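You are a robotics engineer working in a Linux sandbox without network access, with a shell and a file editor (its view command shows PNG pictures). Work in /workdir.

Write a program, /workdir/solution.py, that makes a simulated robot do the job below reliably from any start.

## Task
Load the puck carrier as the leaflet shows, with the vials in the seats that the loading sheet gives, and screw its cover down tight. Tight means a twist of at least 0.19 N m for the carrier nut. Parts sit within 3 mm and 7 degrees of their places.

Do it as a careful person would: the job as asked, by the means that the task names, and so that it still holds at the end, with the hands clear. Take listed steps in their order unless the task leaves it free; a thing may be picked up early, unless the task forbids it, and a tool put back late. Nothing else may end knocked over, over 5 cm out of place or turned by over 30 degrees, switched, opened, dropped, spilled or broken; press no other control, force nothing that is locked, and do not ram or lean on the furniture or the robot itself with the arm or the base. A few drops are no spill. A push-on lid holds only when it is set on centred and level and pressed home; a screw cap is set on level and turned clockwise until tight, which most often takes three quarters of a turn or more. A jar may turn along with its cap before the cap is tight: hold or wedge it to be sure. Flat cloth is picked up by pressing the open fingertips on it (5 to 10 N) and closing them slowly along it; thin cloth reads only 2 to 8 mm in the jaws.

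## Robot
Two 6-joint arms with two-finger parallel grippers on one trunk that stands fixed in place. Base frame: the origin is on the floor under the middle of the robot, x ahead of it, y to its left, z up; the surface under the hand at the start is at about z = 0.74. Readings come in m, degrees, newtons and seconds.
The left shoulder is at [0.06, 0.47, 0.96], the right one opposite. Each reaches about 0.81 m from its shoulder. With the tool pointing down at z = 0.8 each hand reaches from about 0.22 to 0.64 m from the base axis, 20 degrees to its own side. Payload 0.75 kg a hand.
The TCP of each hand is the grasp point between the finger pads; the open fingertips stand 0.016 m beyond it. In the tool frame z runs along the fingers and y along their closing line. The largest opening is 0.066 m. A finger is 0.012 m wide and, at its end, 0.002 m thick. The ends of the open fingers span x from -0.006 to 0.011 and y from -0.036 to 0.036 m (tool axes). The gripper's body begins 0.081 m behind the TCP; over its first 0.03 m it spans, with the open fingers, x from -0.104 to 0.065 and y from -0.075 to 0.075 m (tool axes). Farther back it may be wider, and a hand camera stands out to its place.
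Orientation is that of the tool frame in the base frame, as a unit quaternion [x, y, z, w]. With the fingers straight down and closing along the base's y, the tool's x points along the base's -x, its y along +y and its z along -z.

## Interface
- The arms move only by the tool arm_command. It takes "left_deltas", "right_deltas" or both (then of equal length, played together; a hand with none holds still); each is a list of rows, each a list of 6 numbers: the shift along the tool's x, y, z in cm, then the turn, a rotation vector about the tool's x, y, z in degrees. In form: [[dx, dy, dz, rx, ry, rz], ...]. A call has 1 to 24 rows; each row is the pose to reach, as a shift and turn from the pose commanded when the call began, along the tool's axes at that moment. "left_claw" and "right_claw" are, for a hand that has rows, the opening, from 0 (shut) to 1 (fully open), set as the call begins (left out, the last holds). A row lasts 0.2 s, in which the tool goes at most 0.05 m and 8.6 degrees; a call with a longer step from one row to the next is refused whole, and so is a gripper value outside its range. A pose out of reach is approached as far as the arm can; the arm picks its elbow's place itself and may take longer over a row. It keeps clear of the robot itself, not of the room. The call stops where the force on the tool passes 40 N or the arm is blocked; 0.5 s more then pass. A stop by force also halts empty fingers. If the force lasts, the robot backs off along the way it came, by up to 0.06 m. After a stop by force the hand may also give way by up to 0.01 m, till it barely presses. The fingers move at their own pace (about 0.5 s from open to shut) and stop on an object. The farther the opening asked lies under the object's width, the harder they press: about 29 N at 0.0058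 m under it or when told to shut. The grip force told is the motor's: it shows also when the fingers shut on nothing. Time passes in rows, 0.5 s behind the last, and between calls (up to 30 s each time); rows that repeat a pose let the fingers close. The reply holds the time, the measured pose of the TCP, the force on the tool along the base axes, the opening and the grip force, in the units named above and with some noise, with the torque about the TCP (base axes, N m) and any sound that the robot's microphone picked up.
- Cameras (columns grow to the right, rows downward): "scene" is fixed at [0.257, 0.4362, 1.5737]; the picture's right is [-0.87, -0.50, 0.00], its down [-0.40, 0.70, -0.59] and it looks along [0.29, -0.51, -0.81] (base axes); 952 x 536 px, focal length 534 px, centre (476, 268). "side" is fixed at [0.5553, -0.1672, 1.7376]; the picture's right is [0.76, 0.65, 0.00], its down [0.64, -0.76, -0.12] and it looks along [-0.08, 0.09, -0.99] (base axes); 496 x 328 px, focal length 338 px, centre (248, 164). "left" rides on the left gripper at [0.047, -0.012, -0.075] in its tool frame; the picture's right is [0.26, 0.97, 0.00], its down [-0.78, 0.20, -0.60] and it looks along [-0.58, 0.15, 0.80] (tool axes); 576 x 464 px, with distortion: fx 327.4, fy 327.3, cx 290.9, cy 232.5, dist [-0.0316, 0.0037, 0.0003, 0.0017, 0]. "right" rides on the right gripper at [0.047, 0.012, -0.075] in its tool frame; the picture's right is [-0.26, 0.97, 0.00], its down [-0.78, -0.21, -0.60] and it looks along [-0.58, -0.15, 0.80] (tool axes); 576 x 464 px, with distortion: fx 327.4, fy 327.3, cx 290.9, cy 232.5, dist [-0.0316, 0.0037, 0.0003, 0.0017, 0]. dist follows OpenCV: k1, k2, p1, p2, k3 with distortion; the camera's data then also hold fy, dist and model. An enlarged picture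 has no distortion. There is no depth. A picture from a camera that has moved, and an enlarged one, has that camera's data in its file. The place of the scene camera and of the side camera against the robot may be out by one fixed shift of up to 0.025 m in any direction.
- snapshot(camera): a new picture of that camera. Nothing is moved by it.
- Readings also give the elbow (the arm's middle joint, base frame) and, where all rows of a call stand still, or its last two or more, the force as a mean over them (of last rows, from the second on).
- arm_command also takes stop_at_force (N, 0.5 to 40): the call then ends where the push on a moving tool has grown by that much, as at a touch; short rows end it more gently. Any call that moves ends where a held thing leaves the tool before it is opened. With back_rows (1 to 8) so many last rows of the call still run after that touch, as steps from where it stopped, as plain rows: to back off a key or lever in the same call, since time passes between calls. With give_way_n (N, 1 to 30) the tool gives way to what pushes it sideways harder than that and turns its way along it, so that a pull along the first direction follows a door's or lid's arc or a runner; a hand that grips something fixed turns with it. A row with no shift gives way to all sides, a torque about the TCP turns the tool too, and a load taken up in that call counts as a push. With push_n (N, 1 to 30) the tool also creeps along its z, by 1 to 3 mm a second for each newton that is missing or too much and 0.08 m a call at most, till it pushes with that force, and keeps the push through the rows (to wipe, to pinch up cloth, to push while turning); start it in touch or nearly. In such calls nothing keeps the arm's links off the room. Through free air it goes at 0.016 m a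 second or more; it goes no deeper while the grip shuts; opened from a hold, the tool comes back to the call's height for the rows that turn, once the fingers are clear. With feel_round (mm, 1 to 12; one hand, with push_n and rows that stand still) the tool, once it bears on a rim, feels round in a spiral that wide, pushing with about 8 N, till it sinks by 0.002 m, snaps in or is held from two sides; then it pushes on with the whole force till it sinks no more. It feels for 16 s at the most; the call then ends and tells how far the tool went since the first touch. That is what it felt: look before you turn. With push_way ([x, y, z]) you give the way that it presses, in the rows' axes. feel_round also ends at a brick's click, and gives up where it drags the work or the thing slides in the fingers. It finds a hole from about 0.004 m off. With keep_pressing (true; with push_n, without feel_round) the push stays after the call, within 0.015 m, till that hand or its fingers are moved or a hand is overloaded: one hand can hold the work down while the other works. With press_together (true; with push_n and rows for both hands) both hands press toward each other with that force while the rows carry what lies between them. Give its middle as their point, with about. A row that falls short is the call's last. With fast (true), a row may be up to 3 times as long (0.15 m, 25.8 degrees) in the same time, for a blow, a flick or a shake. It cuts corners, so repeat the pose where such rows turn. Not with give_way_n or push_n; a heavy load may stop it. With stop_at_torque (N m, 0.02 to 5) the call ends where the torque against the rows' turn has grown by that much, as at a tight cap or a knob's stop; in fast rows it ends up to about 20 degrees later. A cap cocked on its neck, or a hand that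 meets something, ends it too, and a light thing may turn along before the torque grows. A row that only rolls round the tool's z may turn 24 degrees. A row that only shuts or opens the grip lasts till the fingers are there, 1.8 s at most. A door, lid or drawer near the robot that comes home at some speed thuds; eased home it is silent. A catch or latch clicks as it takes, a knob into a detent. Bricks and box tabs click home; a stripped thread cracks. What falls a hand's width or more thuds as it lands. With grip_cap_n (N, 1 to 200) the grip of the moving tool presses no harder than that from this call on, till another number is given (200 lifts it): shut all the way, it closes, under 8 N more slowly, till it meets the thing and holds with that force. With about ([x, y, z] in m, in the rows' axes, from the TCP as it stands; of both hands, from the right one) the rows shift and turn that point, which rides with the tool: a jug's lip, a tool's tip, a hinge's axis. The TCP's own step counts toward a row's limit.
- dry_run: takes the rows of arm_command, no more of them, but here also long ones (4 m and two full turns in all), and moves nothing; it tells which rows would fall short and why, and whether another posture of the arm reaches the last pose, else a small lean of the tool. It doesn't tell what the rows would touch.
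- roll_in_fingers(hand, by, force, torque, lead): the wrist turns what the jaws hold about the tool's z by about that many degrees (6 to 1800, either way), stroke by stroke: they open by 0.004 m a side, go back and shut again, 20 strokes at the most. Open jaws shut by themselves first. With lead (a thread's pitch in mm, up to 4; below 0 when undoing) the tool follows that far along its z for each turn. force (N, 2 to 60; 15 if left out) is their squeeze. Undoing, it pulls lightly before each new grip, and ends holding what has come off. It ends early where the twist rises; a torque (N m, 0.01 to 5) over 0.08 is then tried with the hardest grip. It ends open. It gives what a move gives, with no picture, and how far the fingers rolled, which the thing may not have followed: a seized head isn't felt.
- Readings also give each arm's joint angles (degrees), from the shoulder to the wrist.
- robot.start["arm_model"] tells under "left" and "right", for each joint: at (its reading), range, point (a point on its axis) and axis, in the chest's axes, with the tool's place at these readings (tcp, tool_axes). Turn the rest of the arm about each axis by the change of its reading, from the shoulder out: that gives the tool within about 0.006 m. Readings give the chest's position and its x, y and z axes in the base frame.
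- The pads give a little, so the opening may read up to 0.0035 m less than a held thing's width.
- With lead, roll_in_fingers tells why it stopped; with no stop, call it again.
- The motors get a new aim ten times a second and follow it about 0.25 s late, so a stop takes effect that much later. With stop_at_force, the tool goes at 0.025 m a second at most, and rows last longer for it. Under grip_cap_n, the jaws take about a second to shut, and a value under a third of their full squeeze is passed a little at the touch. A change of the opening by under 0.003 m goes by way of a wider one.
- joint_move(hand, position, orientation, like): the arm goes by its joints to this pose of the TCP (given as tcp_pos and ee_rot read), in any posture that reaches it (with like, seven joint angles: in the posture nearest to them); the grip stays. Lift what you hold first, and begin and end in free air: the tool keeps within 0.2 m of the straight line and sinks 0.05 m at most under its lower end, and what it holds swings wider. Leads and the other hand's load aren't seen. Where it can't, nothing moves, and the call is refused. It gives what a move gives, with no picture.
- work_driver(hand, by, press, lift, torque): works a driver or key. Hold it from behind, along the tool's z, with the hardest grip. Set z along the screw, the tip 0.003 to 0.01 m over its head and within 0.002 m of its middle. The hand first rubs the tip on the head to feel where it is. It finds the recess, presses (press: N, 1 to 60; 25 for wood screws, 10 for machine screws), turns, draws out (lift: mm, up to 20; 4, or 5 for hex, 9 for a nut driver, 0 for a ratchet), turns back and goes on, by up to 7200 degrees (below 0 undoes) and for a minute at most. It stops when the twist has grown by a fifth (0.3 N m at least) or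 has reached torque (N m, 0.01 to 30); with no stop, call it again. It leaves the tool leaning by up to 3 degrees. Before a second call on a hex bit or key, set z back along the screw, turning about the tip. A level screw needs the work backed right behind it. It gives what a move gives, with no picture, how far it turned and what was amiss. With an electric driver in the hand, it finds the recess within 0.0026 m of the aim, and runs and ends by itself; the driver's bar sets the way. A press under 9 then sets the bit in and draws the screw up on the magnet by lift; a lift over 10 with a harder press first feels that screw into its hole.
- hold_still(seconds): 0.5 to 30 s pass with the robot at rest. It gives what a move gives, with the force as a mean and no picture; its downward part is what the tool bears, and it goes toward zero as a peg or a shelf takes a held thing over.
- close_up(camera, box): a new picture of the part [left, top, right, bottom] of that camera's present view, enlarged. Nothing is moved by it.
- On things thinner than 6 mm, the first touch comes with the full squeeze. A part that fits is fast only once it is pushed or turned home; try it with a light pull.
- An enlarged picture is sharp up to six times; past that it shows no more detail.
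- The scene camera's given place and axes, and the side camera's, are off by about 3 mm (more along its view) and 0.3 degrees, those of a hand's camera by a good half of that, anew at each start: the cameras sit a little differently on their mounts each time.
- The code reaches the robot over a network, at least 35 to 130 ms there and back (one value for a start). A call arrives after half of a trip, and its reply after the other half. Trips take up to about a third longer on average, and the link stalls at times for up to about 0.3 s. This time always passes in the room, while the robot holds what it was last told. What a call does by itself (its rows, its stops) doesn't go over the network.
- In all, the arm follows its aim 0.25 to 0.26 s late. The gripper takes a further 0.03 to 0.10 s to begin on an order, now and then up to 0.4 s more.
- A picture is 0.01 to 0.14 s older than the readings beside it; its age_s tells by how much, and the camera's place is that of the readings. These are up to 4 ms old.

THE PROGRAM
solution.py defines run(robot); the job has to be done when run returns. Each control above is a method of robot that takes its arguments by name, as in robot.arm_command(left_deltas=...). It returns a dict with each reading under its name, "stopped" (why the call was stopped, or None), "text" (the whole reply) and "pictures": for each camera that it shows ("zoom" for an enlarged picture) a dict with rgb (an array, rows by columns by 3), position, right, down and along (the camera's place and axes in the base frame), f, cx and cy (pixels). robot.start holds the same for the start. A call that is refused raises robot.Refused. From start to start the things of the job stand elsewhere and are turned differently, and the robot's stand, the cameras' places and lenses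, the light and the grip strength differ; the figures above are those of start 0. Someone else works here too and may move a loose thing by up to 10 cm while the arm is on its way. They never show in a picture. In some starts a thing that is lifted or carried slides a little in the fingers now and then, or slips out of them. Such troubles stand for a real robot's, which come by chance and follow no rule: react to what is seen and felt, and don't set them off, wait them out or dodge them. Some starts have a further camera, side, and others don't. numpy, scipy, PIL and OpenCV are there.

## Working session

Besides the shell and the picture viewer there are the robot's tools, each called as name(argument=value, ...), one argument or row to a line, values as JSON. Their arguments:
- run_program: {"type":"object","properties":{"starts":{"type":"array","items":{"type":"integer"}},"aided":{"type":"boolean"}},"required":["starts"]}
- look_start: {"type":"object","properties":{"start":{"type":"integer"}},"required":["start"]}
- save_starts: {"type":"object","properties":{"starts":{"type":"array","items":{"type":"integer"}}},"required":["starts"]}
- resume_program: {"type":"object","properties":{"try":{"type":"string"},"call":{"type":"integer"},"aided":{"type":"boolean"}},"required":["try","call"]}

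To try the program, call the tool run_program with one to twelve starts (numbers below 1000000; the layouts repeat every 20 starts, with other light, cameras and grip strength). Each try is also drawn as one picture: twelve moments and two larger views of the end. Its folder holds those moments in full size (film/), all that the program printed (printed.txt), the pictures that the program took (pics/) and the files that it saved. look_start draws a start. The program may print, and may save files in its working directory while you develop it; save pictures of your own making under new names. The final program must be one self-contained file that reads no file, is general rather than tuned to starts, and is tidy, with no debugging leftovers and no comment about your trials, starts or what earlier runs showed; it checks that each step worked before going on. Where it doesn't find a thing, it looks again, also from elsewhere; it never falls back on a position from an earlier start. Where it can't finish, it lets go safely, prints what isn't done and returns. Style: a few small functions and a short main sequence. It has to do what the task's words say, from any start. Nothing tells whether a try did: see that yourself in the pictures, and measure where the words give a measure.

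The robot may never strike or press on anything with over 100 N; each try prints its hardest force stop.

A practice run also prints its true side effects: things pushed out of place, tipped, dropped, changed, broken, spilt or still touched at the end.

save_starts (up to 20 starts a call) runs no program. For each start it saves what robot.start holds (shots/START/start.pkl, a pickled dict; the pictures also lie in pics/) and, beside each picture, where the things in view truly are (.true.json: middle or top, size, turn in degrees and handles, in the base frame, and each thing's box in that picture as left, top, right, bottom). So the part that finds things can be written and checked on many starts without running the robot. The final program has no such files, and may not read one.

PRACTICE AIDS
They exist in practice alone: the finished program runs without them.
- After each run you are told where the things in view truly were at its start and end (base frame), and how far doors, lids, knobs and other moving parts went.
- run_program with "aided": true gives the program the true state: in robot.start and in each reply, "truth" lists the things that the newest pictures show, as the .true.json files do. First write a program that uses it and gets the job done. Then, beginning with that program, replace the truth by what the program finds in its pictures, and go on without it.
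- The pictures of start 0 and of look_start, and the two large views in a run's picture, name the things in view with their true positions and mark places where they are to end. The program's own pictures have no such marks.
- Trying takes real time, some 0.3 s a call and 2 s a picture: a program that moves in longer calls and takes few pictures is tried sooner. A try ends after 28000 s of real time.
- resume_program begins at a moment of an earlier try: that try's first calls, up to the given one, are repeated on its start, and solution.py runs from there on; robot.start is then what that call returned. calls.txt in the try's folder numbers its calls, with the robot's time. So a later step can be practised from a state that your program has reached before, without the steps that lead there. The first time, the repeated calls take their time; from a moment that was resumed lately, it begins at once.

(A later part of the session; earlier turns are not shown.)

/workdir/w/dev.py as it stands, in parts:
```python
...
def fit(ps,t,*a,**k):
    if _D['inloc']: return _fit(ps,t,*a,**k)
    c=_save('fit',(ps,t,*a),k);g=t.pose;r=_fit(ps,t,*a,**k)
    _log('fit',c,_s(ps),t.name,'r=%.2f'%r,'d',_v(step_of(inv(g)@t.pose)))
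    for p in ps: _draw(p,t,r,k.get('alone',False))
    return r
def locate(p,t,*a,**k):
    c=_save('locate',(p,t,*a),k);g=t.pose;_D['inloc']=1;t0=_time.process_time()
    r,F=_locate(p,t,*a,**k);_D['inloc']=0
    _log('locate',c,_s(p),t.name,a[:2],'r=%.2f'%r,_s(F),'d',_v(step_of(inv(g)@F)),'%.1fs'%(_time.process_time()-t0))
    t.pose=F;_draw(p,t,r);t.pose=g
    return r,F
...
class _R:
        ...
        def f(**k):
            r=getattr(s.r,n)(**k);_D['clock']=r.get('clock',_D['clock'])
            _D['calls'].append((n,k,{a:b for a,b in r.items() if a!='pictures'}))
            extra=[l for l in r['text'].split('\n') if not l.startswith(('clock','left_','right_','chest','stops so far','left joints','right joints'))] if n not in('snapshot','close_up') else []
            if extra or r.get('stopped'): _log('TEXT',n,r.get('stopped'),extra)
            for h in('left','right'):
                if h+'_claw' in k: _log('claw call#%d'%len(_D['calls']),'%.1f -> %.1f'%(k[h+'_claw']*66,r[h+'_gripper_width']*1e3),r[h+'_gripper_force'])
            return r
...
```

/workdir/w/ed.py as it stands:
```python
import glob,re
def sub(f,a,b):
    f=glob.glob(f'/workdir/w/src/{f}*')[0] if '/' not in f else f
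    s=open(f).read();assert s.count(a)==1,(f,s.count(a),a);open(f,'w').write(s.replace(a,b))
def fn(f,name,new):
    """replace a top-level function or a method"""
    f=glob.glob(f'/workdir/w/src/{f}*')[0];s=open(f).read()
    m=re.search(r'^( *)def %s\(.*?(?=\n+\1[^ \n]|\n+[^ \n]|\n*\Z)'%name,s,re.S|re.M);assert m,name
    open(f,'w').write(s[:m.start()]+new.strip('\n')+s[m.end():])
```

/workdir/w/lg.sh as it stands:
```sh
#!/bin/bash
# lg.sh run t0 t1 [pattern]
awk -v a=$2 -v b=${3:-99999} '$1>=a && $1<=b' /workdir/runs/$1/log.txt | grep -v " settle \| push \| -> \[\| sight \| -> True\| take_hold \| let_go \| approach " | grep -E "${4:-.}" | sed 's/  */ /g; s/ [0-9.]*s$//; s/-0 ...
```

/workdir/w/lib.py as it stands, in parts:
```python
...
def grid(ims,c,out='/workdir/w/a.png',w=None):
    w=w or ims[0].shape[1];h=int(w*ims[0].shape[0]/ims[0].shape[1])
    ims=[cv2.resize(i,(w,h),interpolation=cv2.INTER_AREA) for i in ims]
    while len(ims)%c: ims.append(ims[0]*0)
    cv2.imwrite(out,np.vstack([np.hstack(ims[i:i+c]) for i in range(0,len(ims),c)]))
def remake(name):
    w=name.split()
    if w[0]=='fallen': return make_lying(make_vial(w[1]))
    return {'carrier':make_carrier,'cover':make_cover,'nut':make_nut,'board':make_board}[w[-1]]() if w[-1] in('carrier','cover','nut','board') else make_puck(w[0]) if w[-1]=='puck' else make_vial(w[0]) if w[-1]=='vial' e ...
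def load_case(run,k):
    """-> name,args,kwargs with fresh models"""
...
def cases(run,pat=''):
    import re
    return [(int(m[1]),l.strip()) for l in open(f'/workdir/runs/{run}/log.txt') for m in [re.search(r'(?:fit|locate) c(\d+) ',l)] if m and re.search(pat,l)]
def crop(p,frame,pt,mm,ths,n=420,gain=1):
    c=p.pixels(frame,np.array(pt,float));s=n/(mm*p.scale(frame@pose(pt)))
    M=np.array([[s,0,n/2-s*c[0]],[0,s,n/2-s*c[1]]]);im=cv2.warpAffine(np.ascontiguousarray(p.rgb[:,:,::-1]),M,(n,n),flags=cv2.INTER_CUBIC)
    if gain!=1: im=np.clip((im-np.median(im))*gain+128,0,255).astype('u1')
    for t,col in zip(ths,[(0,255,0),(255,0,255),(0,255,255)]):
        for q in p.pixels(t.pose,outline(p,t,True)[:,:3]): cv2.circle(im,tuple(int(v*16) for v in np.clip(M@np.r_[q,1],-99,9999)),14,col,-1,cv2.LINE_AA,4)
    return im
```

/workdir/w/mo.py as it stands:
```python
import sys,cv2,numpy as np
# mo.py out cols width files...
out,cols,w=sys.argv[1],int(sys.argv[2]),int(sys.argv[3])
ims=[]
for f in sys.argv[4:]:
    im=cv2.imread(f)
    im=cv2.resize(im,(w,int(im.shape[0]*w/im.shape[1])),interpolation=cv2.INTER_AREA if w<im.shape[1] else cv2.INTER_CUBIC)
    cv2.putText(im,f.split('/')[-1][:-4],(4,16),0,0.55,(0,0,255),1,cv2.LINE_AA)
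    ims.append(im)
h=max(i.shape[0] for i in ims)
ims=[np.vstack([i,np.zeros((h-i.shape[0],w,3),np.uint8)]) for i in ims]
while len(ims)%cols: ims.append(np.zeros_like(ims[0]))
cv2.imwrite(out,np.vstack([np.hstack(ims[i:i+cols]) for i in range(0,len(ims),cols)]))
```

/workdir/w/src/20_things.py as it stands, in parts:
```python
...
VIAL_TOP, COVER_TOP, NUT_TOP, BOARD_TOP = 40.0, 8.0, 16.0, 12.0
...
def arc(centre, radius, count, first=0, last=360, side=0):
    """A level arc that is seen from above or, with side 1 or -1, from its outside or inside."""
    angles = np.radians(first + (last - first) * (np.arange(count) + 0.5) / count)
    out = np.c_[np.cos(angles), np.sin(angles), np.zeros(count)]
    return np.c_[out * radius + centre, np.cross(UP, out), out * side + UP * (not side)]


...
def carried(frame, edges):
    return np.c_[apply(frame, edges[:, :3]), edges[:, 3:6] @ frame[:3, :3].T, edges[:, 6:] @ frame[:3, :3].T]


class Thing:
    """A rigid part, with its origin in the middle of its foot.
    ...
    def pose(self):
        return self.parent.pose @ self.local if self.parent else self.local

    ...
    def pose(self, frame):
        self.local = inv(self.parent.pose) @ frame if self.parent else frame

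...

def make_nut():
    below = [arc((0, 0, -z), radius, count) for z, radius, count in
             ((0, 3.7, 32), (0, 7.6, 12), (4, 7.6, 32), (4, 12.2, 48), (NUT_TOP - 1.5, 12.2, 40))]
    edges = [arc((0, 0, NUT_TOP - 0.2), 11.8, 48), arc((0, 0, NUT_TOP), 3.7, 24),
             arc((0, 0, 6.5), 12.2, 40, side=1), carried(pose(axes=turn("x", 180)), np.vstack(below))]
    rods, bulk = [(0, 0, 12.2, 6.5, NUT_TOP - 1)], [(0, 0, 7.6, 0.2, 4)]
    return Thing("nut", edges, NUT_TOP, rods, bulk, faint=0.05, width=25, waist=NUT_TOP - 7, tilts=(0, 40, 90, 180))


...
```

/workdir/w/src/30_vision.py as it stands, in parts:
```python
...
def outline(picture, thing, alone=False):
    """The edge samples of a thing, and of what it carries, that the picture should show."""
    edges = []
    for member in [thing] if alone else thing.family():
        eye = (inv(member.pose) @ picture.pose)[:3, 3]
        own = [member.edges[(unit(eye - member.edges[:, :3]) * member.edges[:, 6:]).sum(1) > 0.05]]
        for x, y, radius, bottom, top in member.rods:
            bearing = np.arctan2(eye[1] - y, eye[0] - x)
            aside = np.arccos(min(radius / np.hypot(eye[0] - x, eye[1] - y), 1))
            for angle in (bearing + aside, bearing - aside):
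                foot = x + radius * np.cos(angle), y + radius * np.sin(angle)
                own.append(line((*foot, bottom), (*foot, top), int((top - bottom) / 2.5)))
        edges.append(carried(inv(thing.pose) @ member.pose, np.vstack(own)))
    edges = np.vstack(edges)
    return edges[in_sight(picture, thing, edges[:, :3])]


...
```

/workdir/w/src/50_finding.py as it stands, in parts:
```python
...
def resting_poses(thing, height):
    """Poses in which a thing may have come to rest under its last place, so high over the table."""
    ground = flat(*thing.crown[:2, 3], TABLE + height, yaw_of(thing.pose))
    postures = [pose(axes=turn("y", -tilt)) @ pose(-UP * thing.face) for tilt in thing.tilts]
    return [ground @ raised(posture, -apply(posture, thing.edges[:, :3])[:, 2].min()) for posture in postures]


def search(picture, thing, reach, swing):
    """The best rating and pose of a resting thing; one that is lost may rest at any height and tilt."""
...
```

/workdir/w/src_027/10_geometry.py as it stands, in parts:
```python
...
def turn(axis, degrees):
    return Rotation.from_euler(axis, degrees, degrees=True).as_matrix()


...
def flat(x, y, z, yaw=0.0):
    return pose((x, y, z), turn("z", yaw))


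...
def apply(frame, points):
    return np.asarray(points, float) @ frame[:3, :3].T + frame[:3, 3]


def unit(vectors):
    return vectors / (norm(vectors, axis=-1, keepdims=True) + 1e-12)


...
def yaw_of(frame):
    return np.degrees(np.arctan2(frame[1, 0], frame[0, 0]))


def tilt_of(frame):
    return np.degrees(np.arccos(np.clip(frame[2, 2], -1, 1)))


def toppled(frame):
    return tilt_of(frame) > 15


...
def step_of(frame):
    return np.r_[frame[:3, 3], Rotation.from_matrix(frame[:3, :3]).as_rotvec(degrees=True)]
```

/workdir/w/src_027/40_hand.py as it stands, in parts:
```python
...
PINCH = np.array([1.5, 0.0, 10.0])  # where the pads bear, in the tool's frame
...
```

```bash
cd /workdir && cat > w/lg2.sh <<'EOF'
#!/bin/bash
# like lg.sh, but hides the inner locates of study except its last
W=${W:-130} /workdir/w/lg.sh "$@" | awk '/locate.*\(30, (0|180)\)/{l=$0;next} {if(l)print l;l="";print}' | sed 's/ d \[.*//'
EOF
chmod +x w/lg2.sh; w/lg2.sh 028_start45 120 480 'locate|!!|stand_up|set_down|claw.* 0 ->' | head -90
```

```text
 130.3 locate c22 P16 nut (120, 180) r=0.19 [595.5 148.2 724.2 -103.2 0]
 130.3 locate c23 P16 nut (120, 180) r=0.04 [514.7 204.4 748.3 -103.2 39.8]
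 130.3 locate c24 P16 nut (120, 180) r=0.03 [508.6 199.6 757.7 77.5 91.5]
 130.3 locate c25 P16 nut (120, 180) r=0.21 [604.8 145.1 736.6 -3.3 177.1]
 130.3 locate c26 P16 nut (120, 180) r=0.17 [577.7 157.3 743.9 -103.2 0]
 130.3 locate c27 P16 nut (120, 180) r=0.05 [515.2 199.5 761.9 -103.1 41.9]
 130.3 locate c28 P16 nut (120, 180) r=0.21 [611.5 293.7 778 -88.9 91.6]
 130.3 locate c29 P16 nut (120, 180) r=0.07 [514.5 212.5 782.2 76.8 172.8]
 130.3 locate c30 P16 nut (120, 180) r=0.09 [517.2 207.4 776 -103.2 0]
 130.3 locate c31 P16 nut (120, 180) r=0.40 [607.8 158.8 800 171.8 36.9]
 130.3 locate c32 P16 nut (120, 180) r=0.16 [576.9 283.6 807.5 -93.4 94.9]
 130.3 locate c33 P16 nut (120, 180) r=0.11 [555.9 291.9 802.5 -37.8 179.7]
 130.3 locate c34 P16 nut (120, 180) r=0.26 [608 121.7 810.4 -103.2 0]
 130.3 locate c35 P16 nut (120, 180) r=0.45 [582.9 128.3 817.7 178.8 36.5]
 130.3 locate c36 P16 nut (120, 180) r=0.19 [629.6 151.1 819.4 -103 89.8]
 130.3 locate c37 P16 nut (120, 180) r=0.28 [614.6 158.6 835.2 126.7 173.2]
 170 locate c89 P19 nut (30, 0) r=0.21 [533.4 85.8 815.4 -94.3 84.3]
 170 stand_up left nut ()
 203.2 locate c90 P20 nut (20, 6) r=0.22 [543.5 85.4 822 93.3 94.2]
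 206.5 locate c91 P21 nut (40, 12) r=0.34 [518.6 96.8 813.7 104.4 90.4]
 210 locate c92 P22 nut (20, 6) r=0.33 [513.9 103.7 830 81.8 95.6]
 213.3 locate c93 P23 nut (40, 12) r=0.30 [509.3 96.7 801.6 75.7 94.7]
 213.3 locate c94 P24 nut (120, 180) r=0.40 [508.4 63.4 825.5 48.3 90.7]
 222 locate c95 P25 nut (20, 6) r=0.13 [519.4 40.5 824 -140.8 88.8]
 222 !! Trouble('the hand does not get to the nut')
 230.9 locate c96 P26 nut (120, 180) r=0.55 [506.8 147.1 758.5 48.3 0]
 230.9 locate c97 P26 nut (120, 180) r=0.45 [510.8 138.8 751.4 -79.4 36.1]
 230.9 locate c98 P26 nut (120, 180) r=0.39 [541.2 42.3 772.7 41.4 90.2]
 230.9 locate c99 P26 nut (120, 180) r=0.34 [511.2 152 762.5 173.4 168]
 249.7 locate c151 P29 nut (30, 0) r=0.54 [514 143.4 761.7 145.5 175.9]
 249.7 stand_up left nut ()
 282 locate c152 P30 nut (20, 6) r=0.68 [509.8 142.3 764 -109.8 174.6]
 296.7 set_down left nut [-16 0 12.2 180 90] 10
 320.3 locate c153 P31 nut (40, 12) r=0.36 [478.7 162.1 765.7 86.8 87.8]
 324.5 locate c154 P32 nut (20, 6) r=0.32 [479.1 162.3 766.8 93 87.4]
 328.7 locate c155 P33 nut (40, 12) r=0.40 [478.7 162 764.3 92.9 87.6]
 332.8 locate c156 P34 nut (20, 6) r=0.34 [479.3 162.7 766.6 92.7 87.1]
 333.9 locate c157 P35 nut (20, 6) r=0.33 [479.7 161.9 766.6 98.5 86.9]
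 335 locate c158 P36 nut (20, 6) r=0.34 [479.9 161.7 766.3 91.9 85.8]
 339.2 locate c159 P37 nut (40, 12) r=0.40 [479.3 161.9 763.6 92.4 87.8]
 343.6 locate c160 P38 nut (20, 6) r=0.33 [479.2 162.4 766 97.9 87.4]
 343.6 !! Trouble('the hand does not get to the nut')
 356.9 locate c161 P39 nut (120, 180) r=0.27 [475.1 154.5 755.9 92.4 0]
 356.9 locate c162 P39 nut (120, 180) r=0.29 [478 133.4 739 -87.6 41.6]
 356.9 locate c163 P39 nut (120, 180) r=0.44 [547.6 22 756.1 -139.6 89.5]
 356.9 locate c164 P39 nut (120, 180) r=0.23 [478.6 145.1 754.2 -145.4 178.9]
 356.9 locate c165 P39 nut (120, 180) r=0.27 [474.6 154.8 757.3 92.4 0]
 356.9 locate c166 P39 nut (120, 180) r=0.29 [481.6 158.2 754.4 52.9 44.6]
 356.9 locate c167 P39 nut (120, 180) r=0.32 [529 38.4 775.6 41.6 90.2]
 356.9 locate c168 P39 nut (120, 180) r=0.25 [473.7 154.1 774.8 -177.7 175.5]
 356.9 locate c169 P39 nut (120, 180) r=0.25 [472.2 156.1 764.1 92.4 0]
 356.9 locate c170 P39 nut (120, 180) r=0.28 [512.1 42.6 780.3 123.3 40.2]
 356.9 locate c171 P39 nut (120, 180) r=0.38 [513.7 54.6 791 40.1 91.1]
 356.9 locate c172 P39 nut (120, 180) r=0.25 [473.9 154 773.9 157.7 175.3]
 356.9 locate c173 P39 nut (120, 180) r=0.27 [582.9 108.6 817.6 92.4 0]
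 356.9 locate c174 P39 nut (120, 180) r=0.41 [554.1 153.2 828.4 175.1 33.8]
 356.9 locate c175 P39 nut (120, 180) r=0.36 [502 67.4 807.6 41.2 91.1]
 356.9 locate c176 P39 nut (120, 180) r=0.20 [454.9 161.2 809 -97.8 176.2]
 398.3 locate c228 P42 nut (30, 0) r=0.39 [525.5 19.9 775 127.9 41.3]
 398.3 stand_up left nut ()
 427.1 locate c229 P43 nut (20, 6) r=0.41 [520.7 12.2 771.1 121.6 44.3]
 428.4 locate c230 P44 nut (20, 6) r=0.44 [526.4 10.3 774 121 47.7]
 429.5 locate c231 P45 nut (20, 6) r=0.37 [524.7 11.2 780.8 126.5 50.4]
 431.8 locate c232 P46 nut (40, 12) r=0.22 [487.9 43.5 781.3 132.7 50.6]
 431.8 locate c233 P47 nut (120, 180) r=0.18 [580.9 82.6 786 115.1 53.3]
 440.4 locate c234 P48 nut (130, 180) r=0.39 [501.4 41.9 790 82.7 50.4]
 440.4 locate c235 P49 nut (130, 180) r=0.40 [477 117.4 772.1 -77 50.4]
 446.8 locate c236 P50 nut (40, 12) r=0.35 [469.2 150.3 772.7 -77 0]
 449.7 locate c237 P51 nut (20, 6) r=0.29 [472.2 148.1 767.3 -77 0]
 453.1 locate c238 P52 nut (40, 12) r=0.31 [473.2 155.6 759.5 -77 0]
 453.1 locate c239 P53 nut (120, 180) r=0.29 [474.4 155.2 757 -77 0]
 456.7 locate c240 P54 nut (130, 180) r=0.26 [461.9 186.5 769.5 -77 0]
 456.7 locate c241 P55 nut (130, 180) r=0.33 [471.8 130.4 773.3 -77 0]
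 460 locate c242 P56 nut (40, 12) r=0.32 [469.8 150.6 769.8 -77 0]
 460 locate c243 P57 nut (120, 180) r=0.32 [468.3 150.5 772.5 -77 0]
 463.7 locate c244 P58 nut (130, 180) r=0.27 [461.3 186.6 769.4 -77 0]
 463.7 locate c245 P59 nut (130, 180) r=0.32 [471.8 130.8 772.6 -77 0]
 467 locate c246 P60 nut (40, 12) r=0.31 [474 158.3 764.9 -77 0]
 467 locate c247 P61 nut (120, 180) r=0.31 [474 158.4 764.5 -77 0]
 470.7 locate c248 P62 nut (400, 180) r=0.41 [402.1 -240.1 770.7 -77 0]
 470.7 locate c249 P63 nut (400, 180) r=0.43 [271.5 6.7 773.1 -77 0]
 474.4 locate c250 P64 nut (40, 12) r=0.30 [276.2 6.5 788.9 -77 0]
 474.4 locate c251 P65 nut (120, 180) r=0.31 [276.6 5.9 787.8 -77 0]
 474.4 !! Trouble('the nut is not to be seen')
```

```bash
cd /workdir && d=runs/028_start45; python3 w/mo.py w/a.png 3 400 $d/raw/016.png $d/ov/021.jpg $d/ov/029.jpg $d/ov/031.jpg $d/ov/034.jpg $d/ov/044.jpg; cp w/a.png w/b.png; cat > w/t27.py <<'EOF'
exec(open('/workdir/w/lib.py').read())
ims=[]
for c in(153,154,156):
    n,a,kw=load_case('028_start45',c);p,t=a[:2];r,F=locate(*a,**kw);t.pose=F
    ims+=[crop(p,F,(0,0,10),50,x,n=300,gain=1.5) for x in([],[t])]
grid(ims[::2]+ims[1::2],3)
EOF
python3 w/t27.py
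```

```text
(no output)
```

View /workdir/w/b.png

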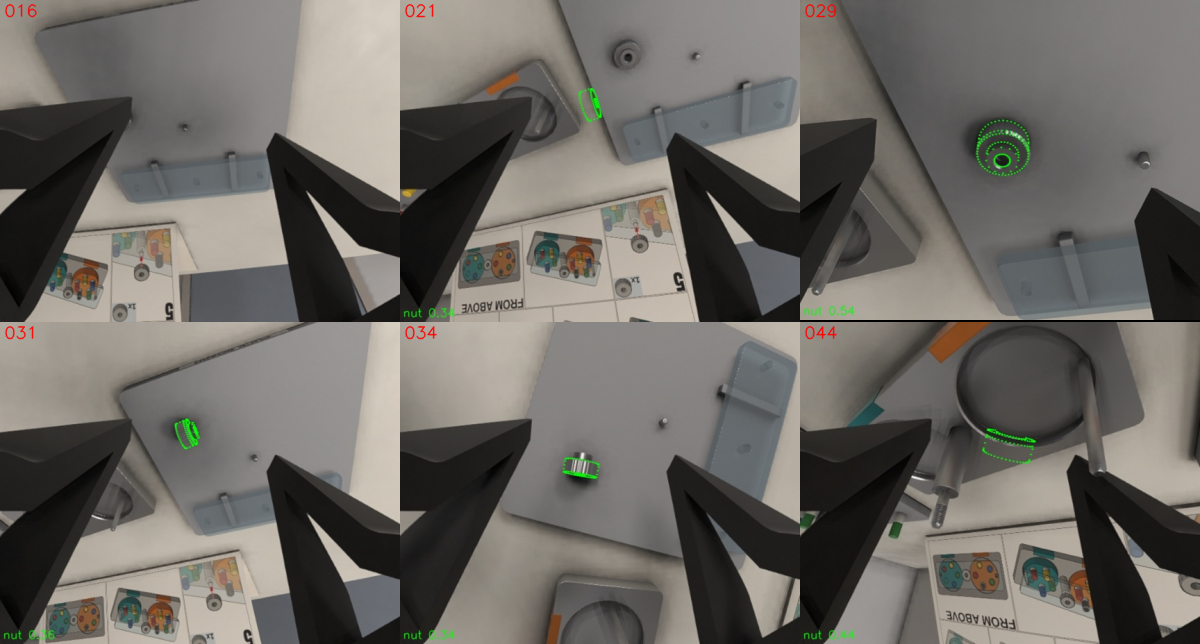

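View /workdir/w/a.png

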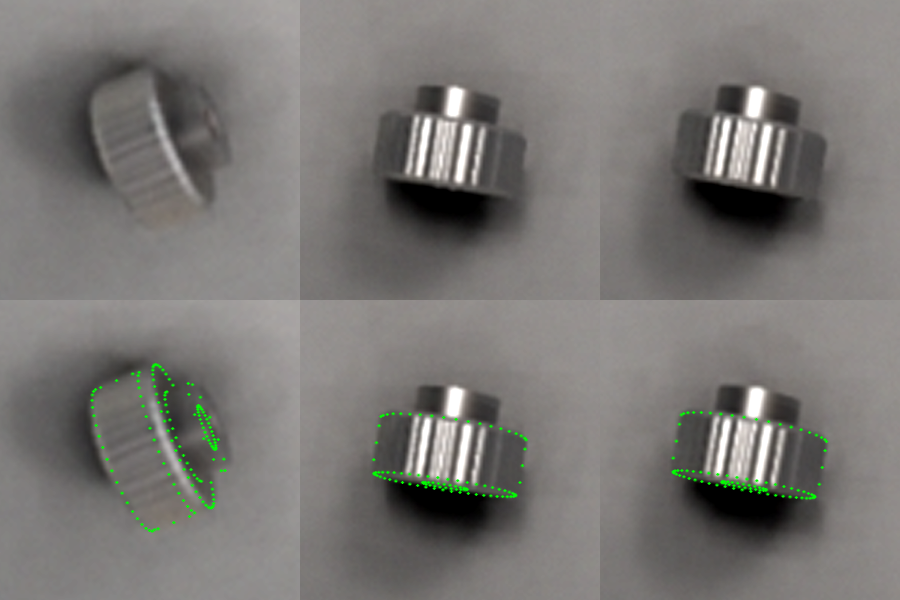

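```bash
cd /workdir && cat > w/e36.py <<'EOF'
exec(open('w/ed.py').read())
fn('20','make_nut','''def make_nut():
    below = [arc((0, 0, 0), 3.6, 32), arc((0, 0, 0), 7, 12), arc((0, 0, -5), 7, 32), arc((0, 0, -5.2), 11.8, 48)]
    edges = [arc((0, 0, NUT_TOP - 0.2), 11.8, 48), arc((0, 0, NUT_TOP), 3.7, 24), arc((0, 0, 0.2), 7, 20, side=1),
             arc((0, 0, 6), 12.3, 40, side=1), arc((0, 0, NUT_TOP - 1), 12.3, 40, side=1),
             carried(pose(axes=turn("x", 180)), np.vstack(below))]
    rods = [(0, 0, 12.3, 5.8, NUT_TOP - 1), (0, 0, 7, 0.2, 5.3)]
    return Thing("nut", edges, NUT_TOP, rods, faint=0.05, width=25, waist=NUT_TOP - 7, tilts=(0, 45, 90, 180))
''')
sub('30','''        own = [member.edges[(unit(eye - member.edges[:, :3]) * member.edges[:, 6:]).sum(1) > 0.05]]
''','''        facing = (unit(eye - member.edges[:, :3]) * member.edges[:, 6:]).sum(1)
        own = [member.edges[facing > 0.05 + 0.25 * abs(member.edges[:, 8])]]
''')
EOF
python3 w/e36.py; grep -E 'study|locate.*\(30, 180\)' runs/028_start45/log.txt | awk '{print $1,$2,$3,$4}' | awk '/study/{printf "\n%s",$1;n=0;next} n++%4==0{printf " %s:%s",$3,$4}'; cat > w/t28.py <<'EOF'
exec(open('/workdir/w/lib.py').read())
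def go(run,c,at=None,reach=30):
    n,a,kw=load_case(run,c);p,t=a[:2];r,F=locate(*a,**kw);t.pose=F if at is None else flat(*at,750);o=[]
    for g in resting_poses(t,10):
        t.pose=g;tilt=5 if toppled(g) else .25
        r,G=locate(p,t,reach,180,(15,15,10,tilt,tilt,.1));o.append('%.2f(%.0f %.0f %.0f t%.0f)'%(r,*G[:3,3],tilt_of(G)))
    print(run[-7:],c,*o,flush=True)
if __name__=='__main__':
    print('flipped')
    for c in(593,596,597,603): go('027_start45',c)
    for c in(96,151,152): go('028_start45',c)
    print('side')
    for c in(153,154,155,156): go('028_start45',c)
    go('028_start45',161,(479,162))
    print('junk')
    for c in(22,89,228,230): go('028_start45',c,reach=100)
    print('upright')
    for run in sorted(glob.glob('runs/027_*'))[1:6]:
        run=run[5:];C=[c for c,l in cases(run,r'nut \((40, 12|20, 6)')][:2]
        for c in C: go(run,c)
EOF
python3 w/t28.py
```

```text
130.3 c38:P17 c42:P18 c46:P19
230.9 c100:P27 c104:P28 c108:P29
356.9 c177:P40 c181:P41 c185:P42
480.9 c268:P67 c272:P68 c276:P69
569.0 c338:P73 c342:P74 c346:P75
657.7 c401:P80 c405:P81 c409:P82
742.3 c475:P90 c479:P91 c483:P92flipped
start45 593 0.54(526 171 753 t0) 0.48(550 166 733 t37) 0.44(568 159 734 t89) 0.56(528 171 771 t179)
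start45 596 0.52(536 169 737 t0) 0.50(538 165 743 t32) 0.38(552 160 748 t79) 0.57(528 172 771 t179)
start45 597 0.48(532 171 744 t0) 0.46(531 168 755 t30) 0.27(541 164 755 t92) 0.54(531 171 765 t175)
start45 603 0.56(537 168 735 t0) 0.46(538 165 745 t35) 0.40(555 159 741 t78) 0.57(529 172 771 t179)
start45 96 0.56(508 147 756 t0) 0.42(516 145 762 t40) 0.27(476 101 768 t93) 0.62(509 148 772 t180)
start45 151 0.46(507 147 752 t0) 0.36(518 145 761 t43) 0.32(531 132 753 t89) 0.53(511 145 767 t178)
start45 152 0.58(509 142 748 t0) 0.50(516 142 753 t28) 0.19(478 98 770 t95) 0.69(509 142 768 t178)
side
start45 153 0.33(483 151 738 t0) 0.35(482 136 737 t45) 0.42(481 144 765 t86) 0.29(477 146 757 t174)
start45 154 0.33(479 153 737 t0) 0.32(487 150 747 t43) 0.30(479 160 780 t90) 0.37(479 153 764 t178)
start45 155 0.28(482 152 739 t0) 0.30(484 128 722 t51) 0.45(480 162 762 t92) 0.23(474 148 763 t179)
start45 156 0.32(485 152 724 t0) 0.33(487 150 749 t43) 0.28(479 161 774 t92) 0.37(480 153 761 t178)
start45 161 0.29(476 154 755 t0) 0.33(483 130 727 t54) 0.25(480 138 773 t84) 0.25(484 146 748 t170)
junk
start45 22 0.30(702 60 752 t0) 0.13(590 141 756 t45) 0.10(591 136 756 t90) 0.25(604 146 738 t173)
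start45 89 0.18(545 34 757 t0) 0.23(549 29 762 t46) 0.25(559 31 757 t87) 0.17(545 36 782 t177)
start45 228 0.26(532 -26 745 t0) 0.23(536 55 756 t48) 0.23(571 4 756 t97) 0.24(532 -39 755 t177)
start45 230 0.39(574 -98 746 t0) 0.25(548 -97 765 t51) 0.25(504 -19 765 t90) 0.22(541 -47 748 t176)
upright
art2011 557 0.45(524 258 756 t0) 0.44(543 247 740 t41) 0.42(538 249 765 t73) 0.40(537 253 750 t165)
art2011 558 0.46(531 255 747 t0) 0.51(543 252 748 t48) 0.30(546 251 749 t79) 0.35(524 256 776 t172)
start40 577 0.47(526 226 758 t0) 0.43(538 219 755 t44) 0.42(539 218 767 t69) 0.34(536 222 754 t172)
start40 578 0.42(526 223 755 t0) 0.48(542 217 751 t49) 0.28(541 215 757 t80) 0.36(525 223 777 t172)
start41 534 0.51(518 248 758 t0) 0.52(539 246 739 t36) 0.46(533 241 764 t68) 0.39(531 245 751 t167)
start41 535 0.51(522 246 752 t0) 0.53(535 243 753 t51) 0.32(535 241 755 t80) 0.38(516 247 780 t172)
start42 549 0.56(522 231 756 t0) 0.52(535 224 745 t35) 0.35(540 222 751 t86) 0.41(522 231 772 t169)
start42 550 0.52(525 229 751 t0) 0.54(538 225 749 t47) 0.32(536 223 755 t78) 0.40(523 229 771 t170)
start43 555 0.41(532 227 767 t0) 0.36(544 215 764 t45) 0.32(550 216 766 t74) 0.37(551 220 748 t164)
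start43 556 0.44(544 223 748 t0) 0.48(556 220 749 t49) 0.31(559 220 749 t77) 0.31(545 223 760 t175)
```

```bash
cd /workdir && for f in runs/02[0-8]_*/log.txt; do awk -v f=$f '/set_down.*90\.0\]/{n=3;print substr(f,6,12),$1,$4,$5} /locate/&&n>0{n--;print}' $f; done | sed 's/  */ /g' | cut -c1-150 | tail -32; W=120 w/lg.sh 028_start45 282 320 'steer|claw|move'; python3 w/t27.py
```

```text
024_start3/l 476.2 yellow vial
 495.6 locate c76 P54 yellow vial (40, 12) r=0.53 [501.8 -315.6 756.0 94.6 94.1] d [-2.6 1.2 1.4 -1.0 -4.1 0.1] 0.6s
 501.8 locate c77 P55 yellow vial (20, 6) r=0.59 [498.4 -313.4 756.9 100.2 95.5] d [1.1 -3.1 2.5 -0.1 -1.4 -0.5] 0.1s
 502.7 locate c78 P56 yellow vial (20, 6) r=0.60 [498.2 -313.1 756.6 94.1 95.9] d [-0.3 -0.2 0.4 -0.6 -0.4 0.6] 0.1s
024_start5/l 189.9 black vial
 206.3 locate c40 P30 black vial (40, 12) r=0.57 [447.7 -286.1 758.6 82.1 90.6] d [-3.9 -6.0 -2.2 2.3 -0.6 -0.0] 0.1s
 213.1 locate c41 P31 black vial (20, 6) r=0.65 [464.1 -290.3 767.0 82.3 91.2] d [8.3 16.8 -1.8 1.1 -0.6 -0.0] 0.1s
 216.0 locate c42 P32 black vial (20, 6) r=0.65 [463.2 -292.0 767.1 86.5 93.2] d [0.1 -0.6 -1.8 -0.2 -2.0 -0.2] 0.1s
025_start2/l 103.6 yellow vial
 123.9 locate c29 P20 yellow vial (40, 12) r=0.49 [504.2 -314.1 754.5 -92.4 89.4] d [-5.5 0.2 -1.7 2.7 0.6 0.0] 0.6s
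 128.8 locate c30 P21 yellow vial (20, 6) r=0.64 [499.5 -311.9 753.6 -95.0 87.2] d [-0.9 -4.8 1.9 -0.8 2.2 -0.1] 0.1s
 157.2 locate c31 P22 yellow vial (20, 6) r=0.58 [505.1 -280.9 749.4 22.9 0.0] d [-2.3 0.7 -4.6 0.0 0.0 -0.0] 0.1s
028_start45/ 296.7 nut [-16.0
 320.3 locate c153 P31 nut (40, 12) r=0.36 [478.7 162.1 765.7 86.8 87.8] d [0.7 -1.5 4.5 -0.7 2.2 -0.1] 0.4s
 324.5 locate c154 P32 nut (20, 6) r=0.32 [479.1 162.3 766.8 93.0 87.4] d [1.1 -0.4 -0.2 3.6 0.5 0.2] 0.3s
 328.7 locate c155 P33 nut (40, 12) r=0.40 [478.7 162.0 764.3 92.9 87.6] d [-1.4 0.0 0.1 1.8 0.2 0.2] 0.4s
 283.1 claw call#114 41 -> 40.6 0
 283.1 move left [506.5 135.6 805.5 63.9 142]
 284.7 steer [1 -1 -5.1] left [0 0.1 -1.6] F [3 -2.4 -1] w 40.6 pl 22 72 42
 286.3 steer [0 0.1 -27.6] left [2.1 -1.5 4.2] F [-0.4 0.6 0] w 40.6 pl 22 72 42
 287.1 steer [2.1 -1.5 4.2] left [-0.6 0.5 -0.3] F [-4.4 4.4 2] w 40.6 pl 22 72 42
 288.1 steer [-0.6 0.5 -7.3] left [-1.2 1.5 -2.7] F [-4.7 5.3 3.2] w 41 pl 22 72 42
 288.9 steer [-1.2 1.5 -2.7] left [-1.1 1.6 -2.7] F [2.3 -4.4 4.8] w 40.8 pl 24 72 39
 289.6 steer [-1.1 1.6 -2.7] left [-1 1.7 -2.7] F [2.6 -5.9 5.1] w 40.7 pl 24 72 39
 290.4 steer [-1 1.7 -2.7] left [-0.7 1.5 -2.7] F [2.5 -5.8 6.7] w 40.3 pl 24 72 39
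 291.2 steer [-0.7 1.5 -2.7] left [-0.5 1.6 -2.8] F [3.5 -5.9 7.2] w 40.1 pl 24 72 39
 291.9 steer [-0.5 1.6 -2.8] left [-0.3 1.6 -2.9] F [3.9 -7 8.8] w 40 pl 24 72 39
 293.9 claw call#126 0 -> 24.3 22
 296.7 steer [0 0 40] left [3.1 -6.8 21.9] F [-0.5 0.4 -1.7] w 24.3 pl 26 72 39
 296.7 move left [502.1 142.3 885 63.6 141.5] [475.8 166.7 885 90.2 138.8] [475.8 166.7 801.2 90.2 138.8]
 303 steer [-2.7 7.4 -4] left [0.7 1.2 1.9] F [0.8 -0.2 0.4] w 24.3 pl 26 72 39
 303.8 steer [0.7 1.2 -4] left [2.7 0 10.1] F [0.9 -0.6 -0.4] w 24.3 pl 26 66 39
 304.6 steer [2.7 0 -4] left [0.2 -0.6 0.4] F [-3.3 0.4 0.9] w 24.3 pl 26 66 39
 305.5 steer [0.2 -0.6 -4] left [-0.7 -0.1 -0.2] F [-2.3 1.3 0.6] w 24.3 pl 28 66 39
 306.2 steer [-0.7 -0.1 -4] left [-1.5 1 -0.8] F [0.2 0.3 0.7] w 24.3 pl 28 66 42
 307 steer [-1.5 1 -4] left [-0.1 0.3 -0.4] F [1 -0.9 -0.2] w 24.3 pl 28 66 42
 307.8 steer [-0.1 0.3 -4] left [0.6 -0.2 0] F [-2.3 0.8 0.1] w 24.3 pl 28 66 44
 308.6 steer [0.6 -0.2 -4] left [0.4 -0.2 0.4] F [-2.8 0.2 2] w 24.3 pl 28 66 44
 309.3 steer [0.4 -0.2 -4] left [-0.7 0.2 -0.8] F [-3.1 0.5 0.6] w 24.3 pl 28 66 44
 310.1 steer [-0.7 0.2 -4] left [0.5 -0.5 -0.1] F [0.2 -0.8 0.9] w 24.3 pl 29 66 44
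 310.9 steer [0.5 -0.5 -4] left [-0.3 1 -2] F [-3.7 3.2 3.5] w 24.3 pl 29 66 45
 311.7 steer [-0.3 1 -4] left [-1.4 1.9 -3.6] F [-5.8 3.7 8.8] w 24.3 pl 29 66 45
 313.4 claw call#142 40.3 -> 39.9 0
 315.6 steer [0 0 45] left [3.2 2.2 2.5] F [2.1 -1.1 -2.5] w 39.9 pl 24 66 45
 316.6 claw call#144 66 -> 65.9 0.1
 316.6 move left [476.3 164.1 885 89.9 133.7] [442.4 177.2 885 142.6 175] [442.4 177.2 877.6 142.6 175]
```

View /workdir/w/a.png

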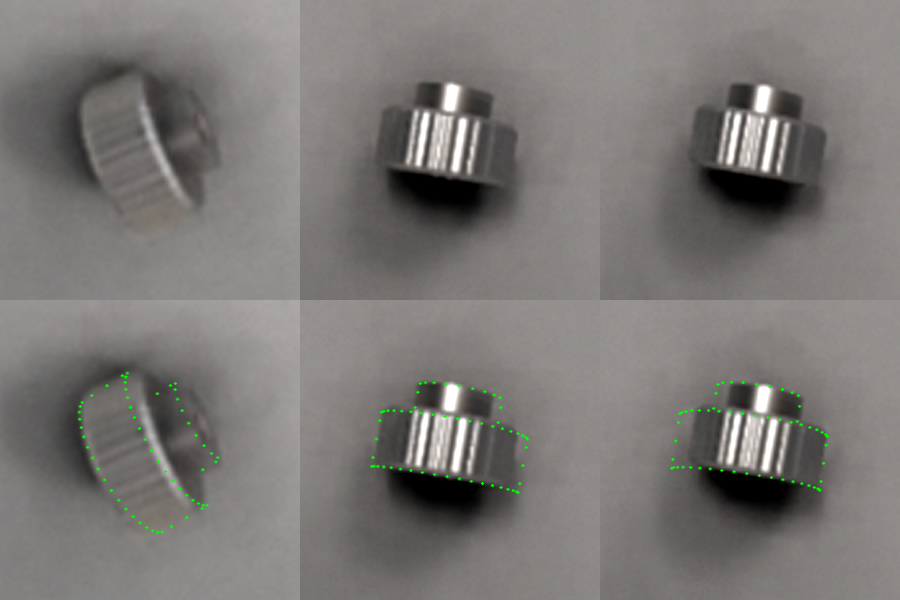

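```bash
cd /workdir && cat > w/e37.py <<'EOF'
exec(open('w/ed.py').read())
sub('30','int((top - bottom) / 2.5)))','int(max((top - bottom) / 2.5, radius))))')
sub('20','arc((0, 0, 6), 12.3, 40, side=1), arc((0, 0, NUT_TOP - 1), 12.3, 40, side=1)','arc((0, 0, 5.5), 12.3, 32, side=1), arc((0, 0, NUT_TOP - 0.5), 12.3, 32, side=1)')
sub('20','(0, 0, 12.3, 5.8, NUT_TOP - 1)','(0, 0, 12.3, 5.8, NUT_TOP - 0.7)')
EOF
python3 w/e37.py; python3 w/t28.py | head -19; cat > w/t29.py <<'EOF'
exec(open('/workdir/w/lib.py').read())
import re
A=[];B=[]
for run in sorted(glob.glob('runs/02[67]_*')):
    run=run[5:]
    if run=='027_start45': continue
    for k,(c,l) in enumerate(cases(run,r'fit c\d+ \S+ nut')):
        if k>5 and k%5: continue
        n,a,kw=load_case(run,c);t=a[1];g=t.pose
        for p in a[0]:
            p.blockers=[x for h in p.hands for x in h.children]
        r=fit(*a,**kw);d=step_of(inv(g)@t.pose);d0=np.array(re.search(r'd \[(.*?)\]',l)[1].split(),float)
        A.append([float(re.search(r'r=(\S+)',l)[1]),r,*(d-d0)[:5]])
    for c,l in cases(run,r'nut \((40, 12|20, 6)'):
        n,a,kw=load_case(run,c);r,F=locate(*a,**kw)
        B.append([float(re.search(r'r=(\S+)',l)[1]),r,*(F[:3,3]-np.array(re.search(r'r=\S+ \[(.*?)\]',l)[1].split(),float)[:3])])
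for X in(A,B): print(len(X));print(np.percentile(X,[0,5,50,95,100],axis=0))
EOF
python3 w/t29.py
```

```text
flipped
start45 593 0.50(525 172 753 t0) 0.52(551 165 730 t35) 0.40(567 160 735 t88) 0.53(529 170 769 t178)
start45 596 0.52(537 168 736 t0) 0.53(538 165 743 t32) 0.34(539 161 752 t86) 0.56(529 172 770 t179)
start45 597 0.48(533 171 743 t0) 0.48(531 168 754 t29) 0.34(535 165 764 t92) 0.55(530 172 769 t178)
start45 603 0.55(538 168 734 t0) 0.50(538 165 750 t44) 0.35(539 161 752 t88) 0.55(529 172 770 t178)
start45 96 0.56(509 147 753 t0) 0.47(517 148 758 t37) 0.37(520 143 759 t87) 0.62(510 148 769 t179)
start45 151 0.47(507 147 752 t0) 0.47(514 142 753 t38) 0.35(523 137 758 t86) 0.53(510 145 768 t179)
start45 152 0.62(510 142 748 t0) 0.55(514 143 749 t22) 0.42(520 141 756 t85) 0.70(509 142 769 t177)
side
start45 153 0.35(475 154 755 t0) 0.40(486 134 727 t41) 0.43(481 143 765 t88) 0.32(478 145 755 t173)
start45 154 0.39(480 153 745 t0) 0.36(482 144 761 t42) 0.53(473 153 745 t86) 0.43(480 153 761 t179)
start45 155 0.32(486 150 731 t0) 0.37(485 134 729 t40) 0.42(481 161 760 t95) 0.27(485 146 753 t171)
start45 156 0.38(480 153 744 t0) 0.36(489 152 744 t43) 0.53(479 162 768 t91) 0.39(480 153 763 t177)
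start45 161 0.35(484 151 736 t0) 0.36(485 129 724 t51) 0.29(482 142 757 t97) 0.28(478 145 756 t177)
junk
start45 22 0.19(582 159 744 t0) 0.15(515 159 756 t46) 0.22(545 203 742 t88) 0.18(585 152 755 t176)
start45 89 0.18(545 30 726 t0) 0.22(544 35 755 t47) 0.32(549 27 765 t89) 0.20(541 30 745 t166)
start45 228 0.26(535 -34 735 t0) 0.23(541 -38 735 t49) 0.23(549 -26 753 t99) 0.27(538 -42 755 t177)
start45 230 0.43(574 -98 746 t0) 0.31(510 -2 758 t42) 0.25(524 -37 755 t92) 0.23(537 -42 754 t176)
213
[[ 0.37  0.38 -2.82 -0.59 -1.21 -2.31 -4.09]
 [ 0.43  0.43 -0.24 -0.15 -0.15 -0.93 -2.87]
 [ 0.58  0.58  0.15  0.04  0.12 -0.17 -0.59]
 [ 0.66  0.66  0.58  0.37  0.33  1.04  0.2 ]
 [ 0.7   0.68  1.05  1.13  0.46  2.2   0.85]]
59
[[ 0.38  0.42 -4.68 -1.44 -6.03]
 [ 0.44  0.45 -1.42 -1.18 -5.6 ]
 [ 0.49  0.49  1.01 -0.31 -1.83]
 [ 0.53  0.54  3.22  0.62  2.21]
 [ 0.55  0.56  3.81  2.83  6.89]]Traceback (most recent call last):
  File "/workdir/w/t28.py", line 20, in <module>
    for c in C: go(run,c)
                ~~^^^^^^^
  File "/workdir/w/t28.py", line 7, in go
    print(run[-7:],c,*o,flush=True)
    ~~~~~^^^^^^^^^^^^^^^^^^^^^^^^^^
BrokenPipeError: [Errno 32] Broken pipe
Exception ignored on flushing sys.stdout:
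BrokenPipeError: [Errno 32] Broken pipe
```

```bash
cd /workdir && cat > w/t30.py <<'EOF'
exec(open('/workdir/w/lib.py').read())
import re
for c in range(153,161):
    n,a,kw=load_case('028_start45',c);r,F=locate(*a,**kw);print(c,'%.2f'%r,F[:3,3],'%.0f %.0f'%(tilt_of(F),yaw_of(F@pose(axes=turn('y',-90)))))
O=[]
for run in sorted(glob.glob('runs/02[67]_*')):
    run=run[5:]
    if run=='027_start45': continue
    c,l=cases(run,r'nut \(20, 6')[-1]
    c,l=[x for x in cases(run,r'nut \(20, 6')][-1]
    n,a,kw=load_case(run,c);r,F=locate(*a,**kw);old=np.array(re.search(r'r=\S+ \[(.*?)\]',l)[1].split(),float)[:3]
    c2=cases(run,r'fit c\d+ \S+ nut')[3][0];n,a,kw=load_case(run,c2);t=a[1];p=apply(inv(t.local),PINCH)
    L=open(f'runs/{run}/log.txt').read();L=L[L.index(l):];L=L[:re.search(r'claw \S+ 0.0 ->',L).start()];left=float(re.findall(r'left \[\S+ \S+ (\S+)\] F',L)[-1])
    e=p[2]-9+left;O.append((e,e+F[2,3]-old[2],p[2]))
O=np.array(O);print(O.T.round(1));print(O.mean(0),O.std(0))
EOF
python3 w/t30.py
```

```text
153 0.39 [469.24 168.63 783.16] 91 -90
154 0.52 [478.96 161.49 768.9 ] 91 -86
155 0.39 [480.02 162.67 762.69] 86 -90
156 0.54 [479.21 161.82 768.23] 90 -87
157 0.51 [479.8  161.23 768.88] 92 -87
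158 0.55 [479.59 161.   768.08] 90 -87
159 0.39 [478.02 164.02 766.4 ] 87 -89
160 0.54 [479.22 161.67 768.17] 92 -87
[[ 2.6  2.7  1.9 -1.4  2.5  1.1 -2.   2.9  4.8 -5.1  3.8  2.1  1.1  2.7 -3.3 -1.1  4.7 -0.4  4.6 -1.9 -2.8]
 [ 0.6  1.   0.1 -2.4  1.2 -0.4  0.1 -2.2  2.2 -2.7  0.5  0.3 -1.1 -3.4 -4.1 -2.   2.3 -1.5  2.7 -2.8 -3.8]
 [12.  11.8 10.3  7.6 12.2 10.7  8.6 13.2 12.7  5.3 12.7 11.   9.3 12.8  6.3  8.6 13.8  8.7 13.4  6.5  6.4]]
[ 0.92 -0.73 10.18] [2.81 2.02 2.63]
```

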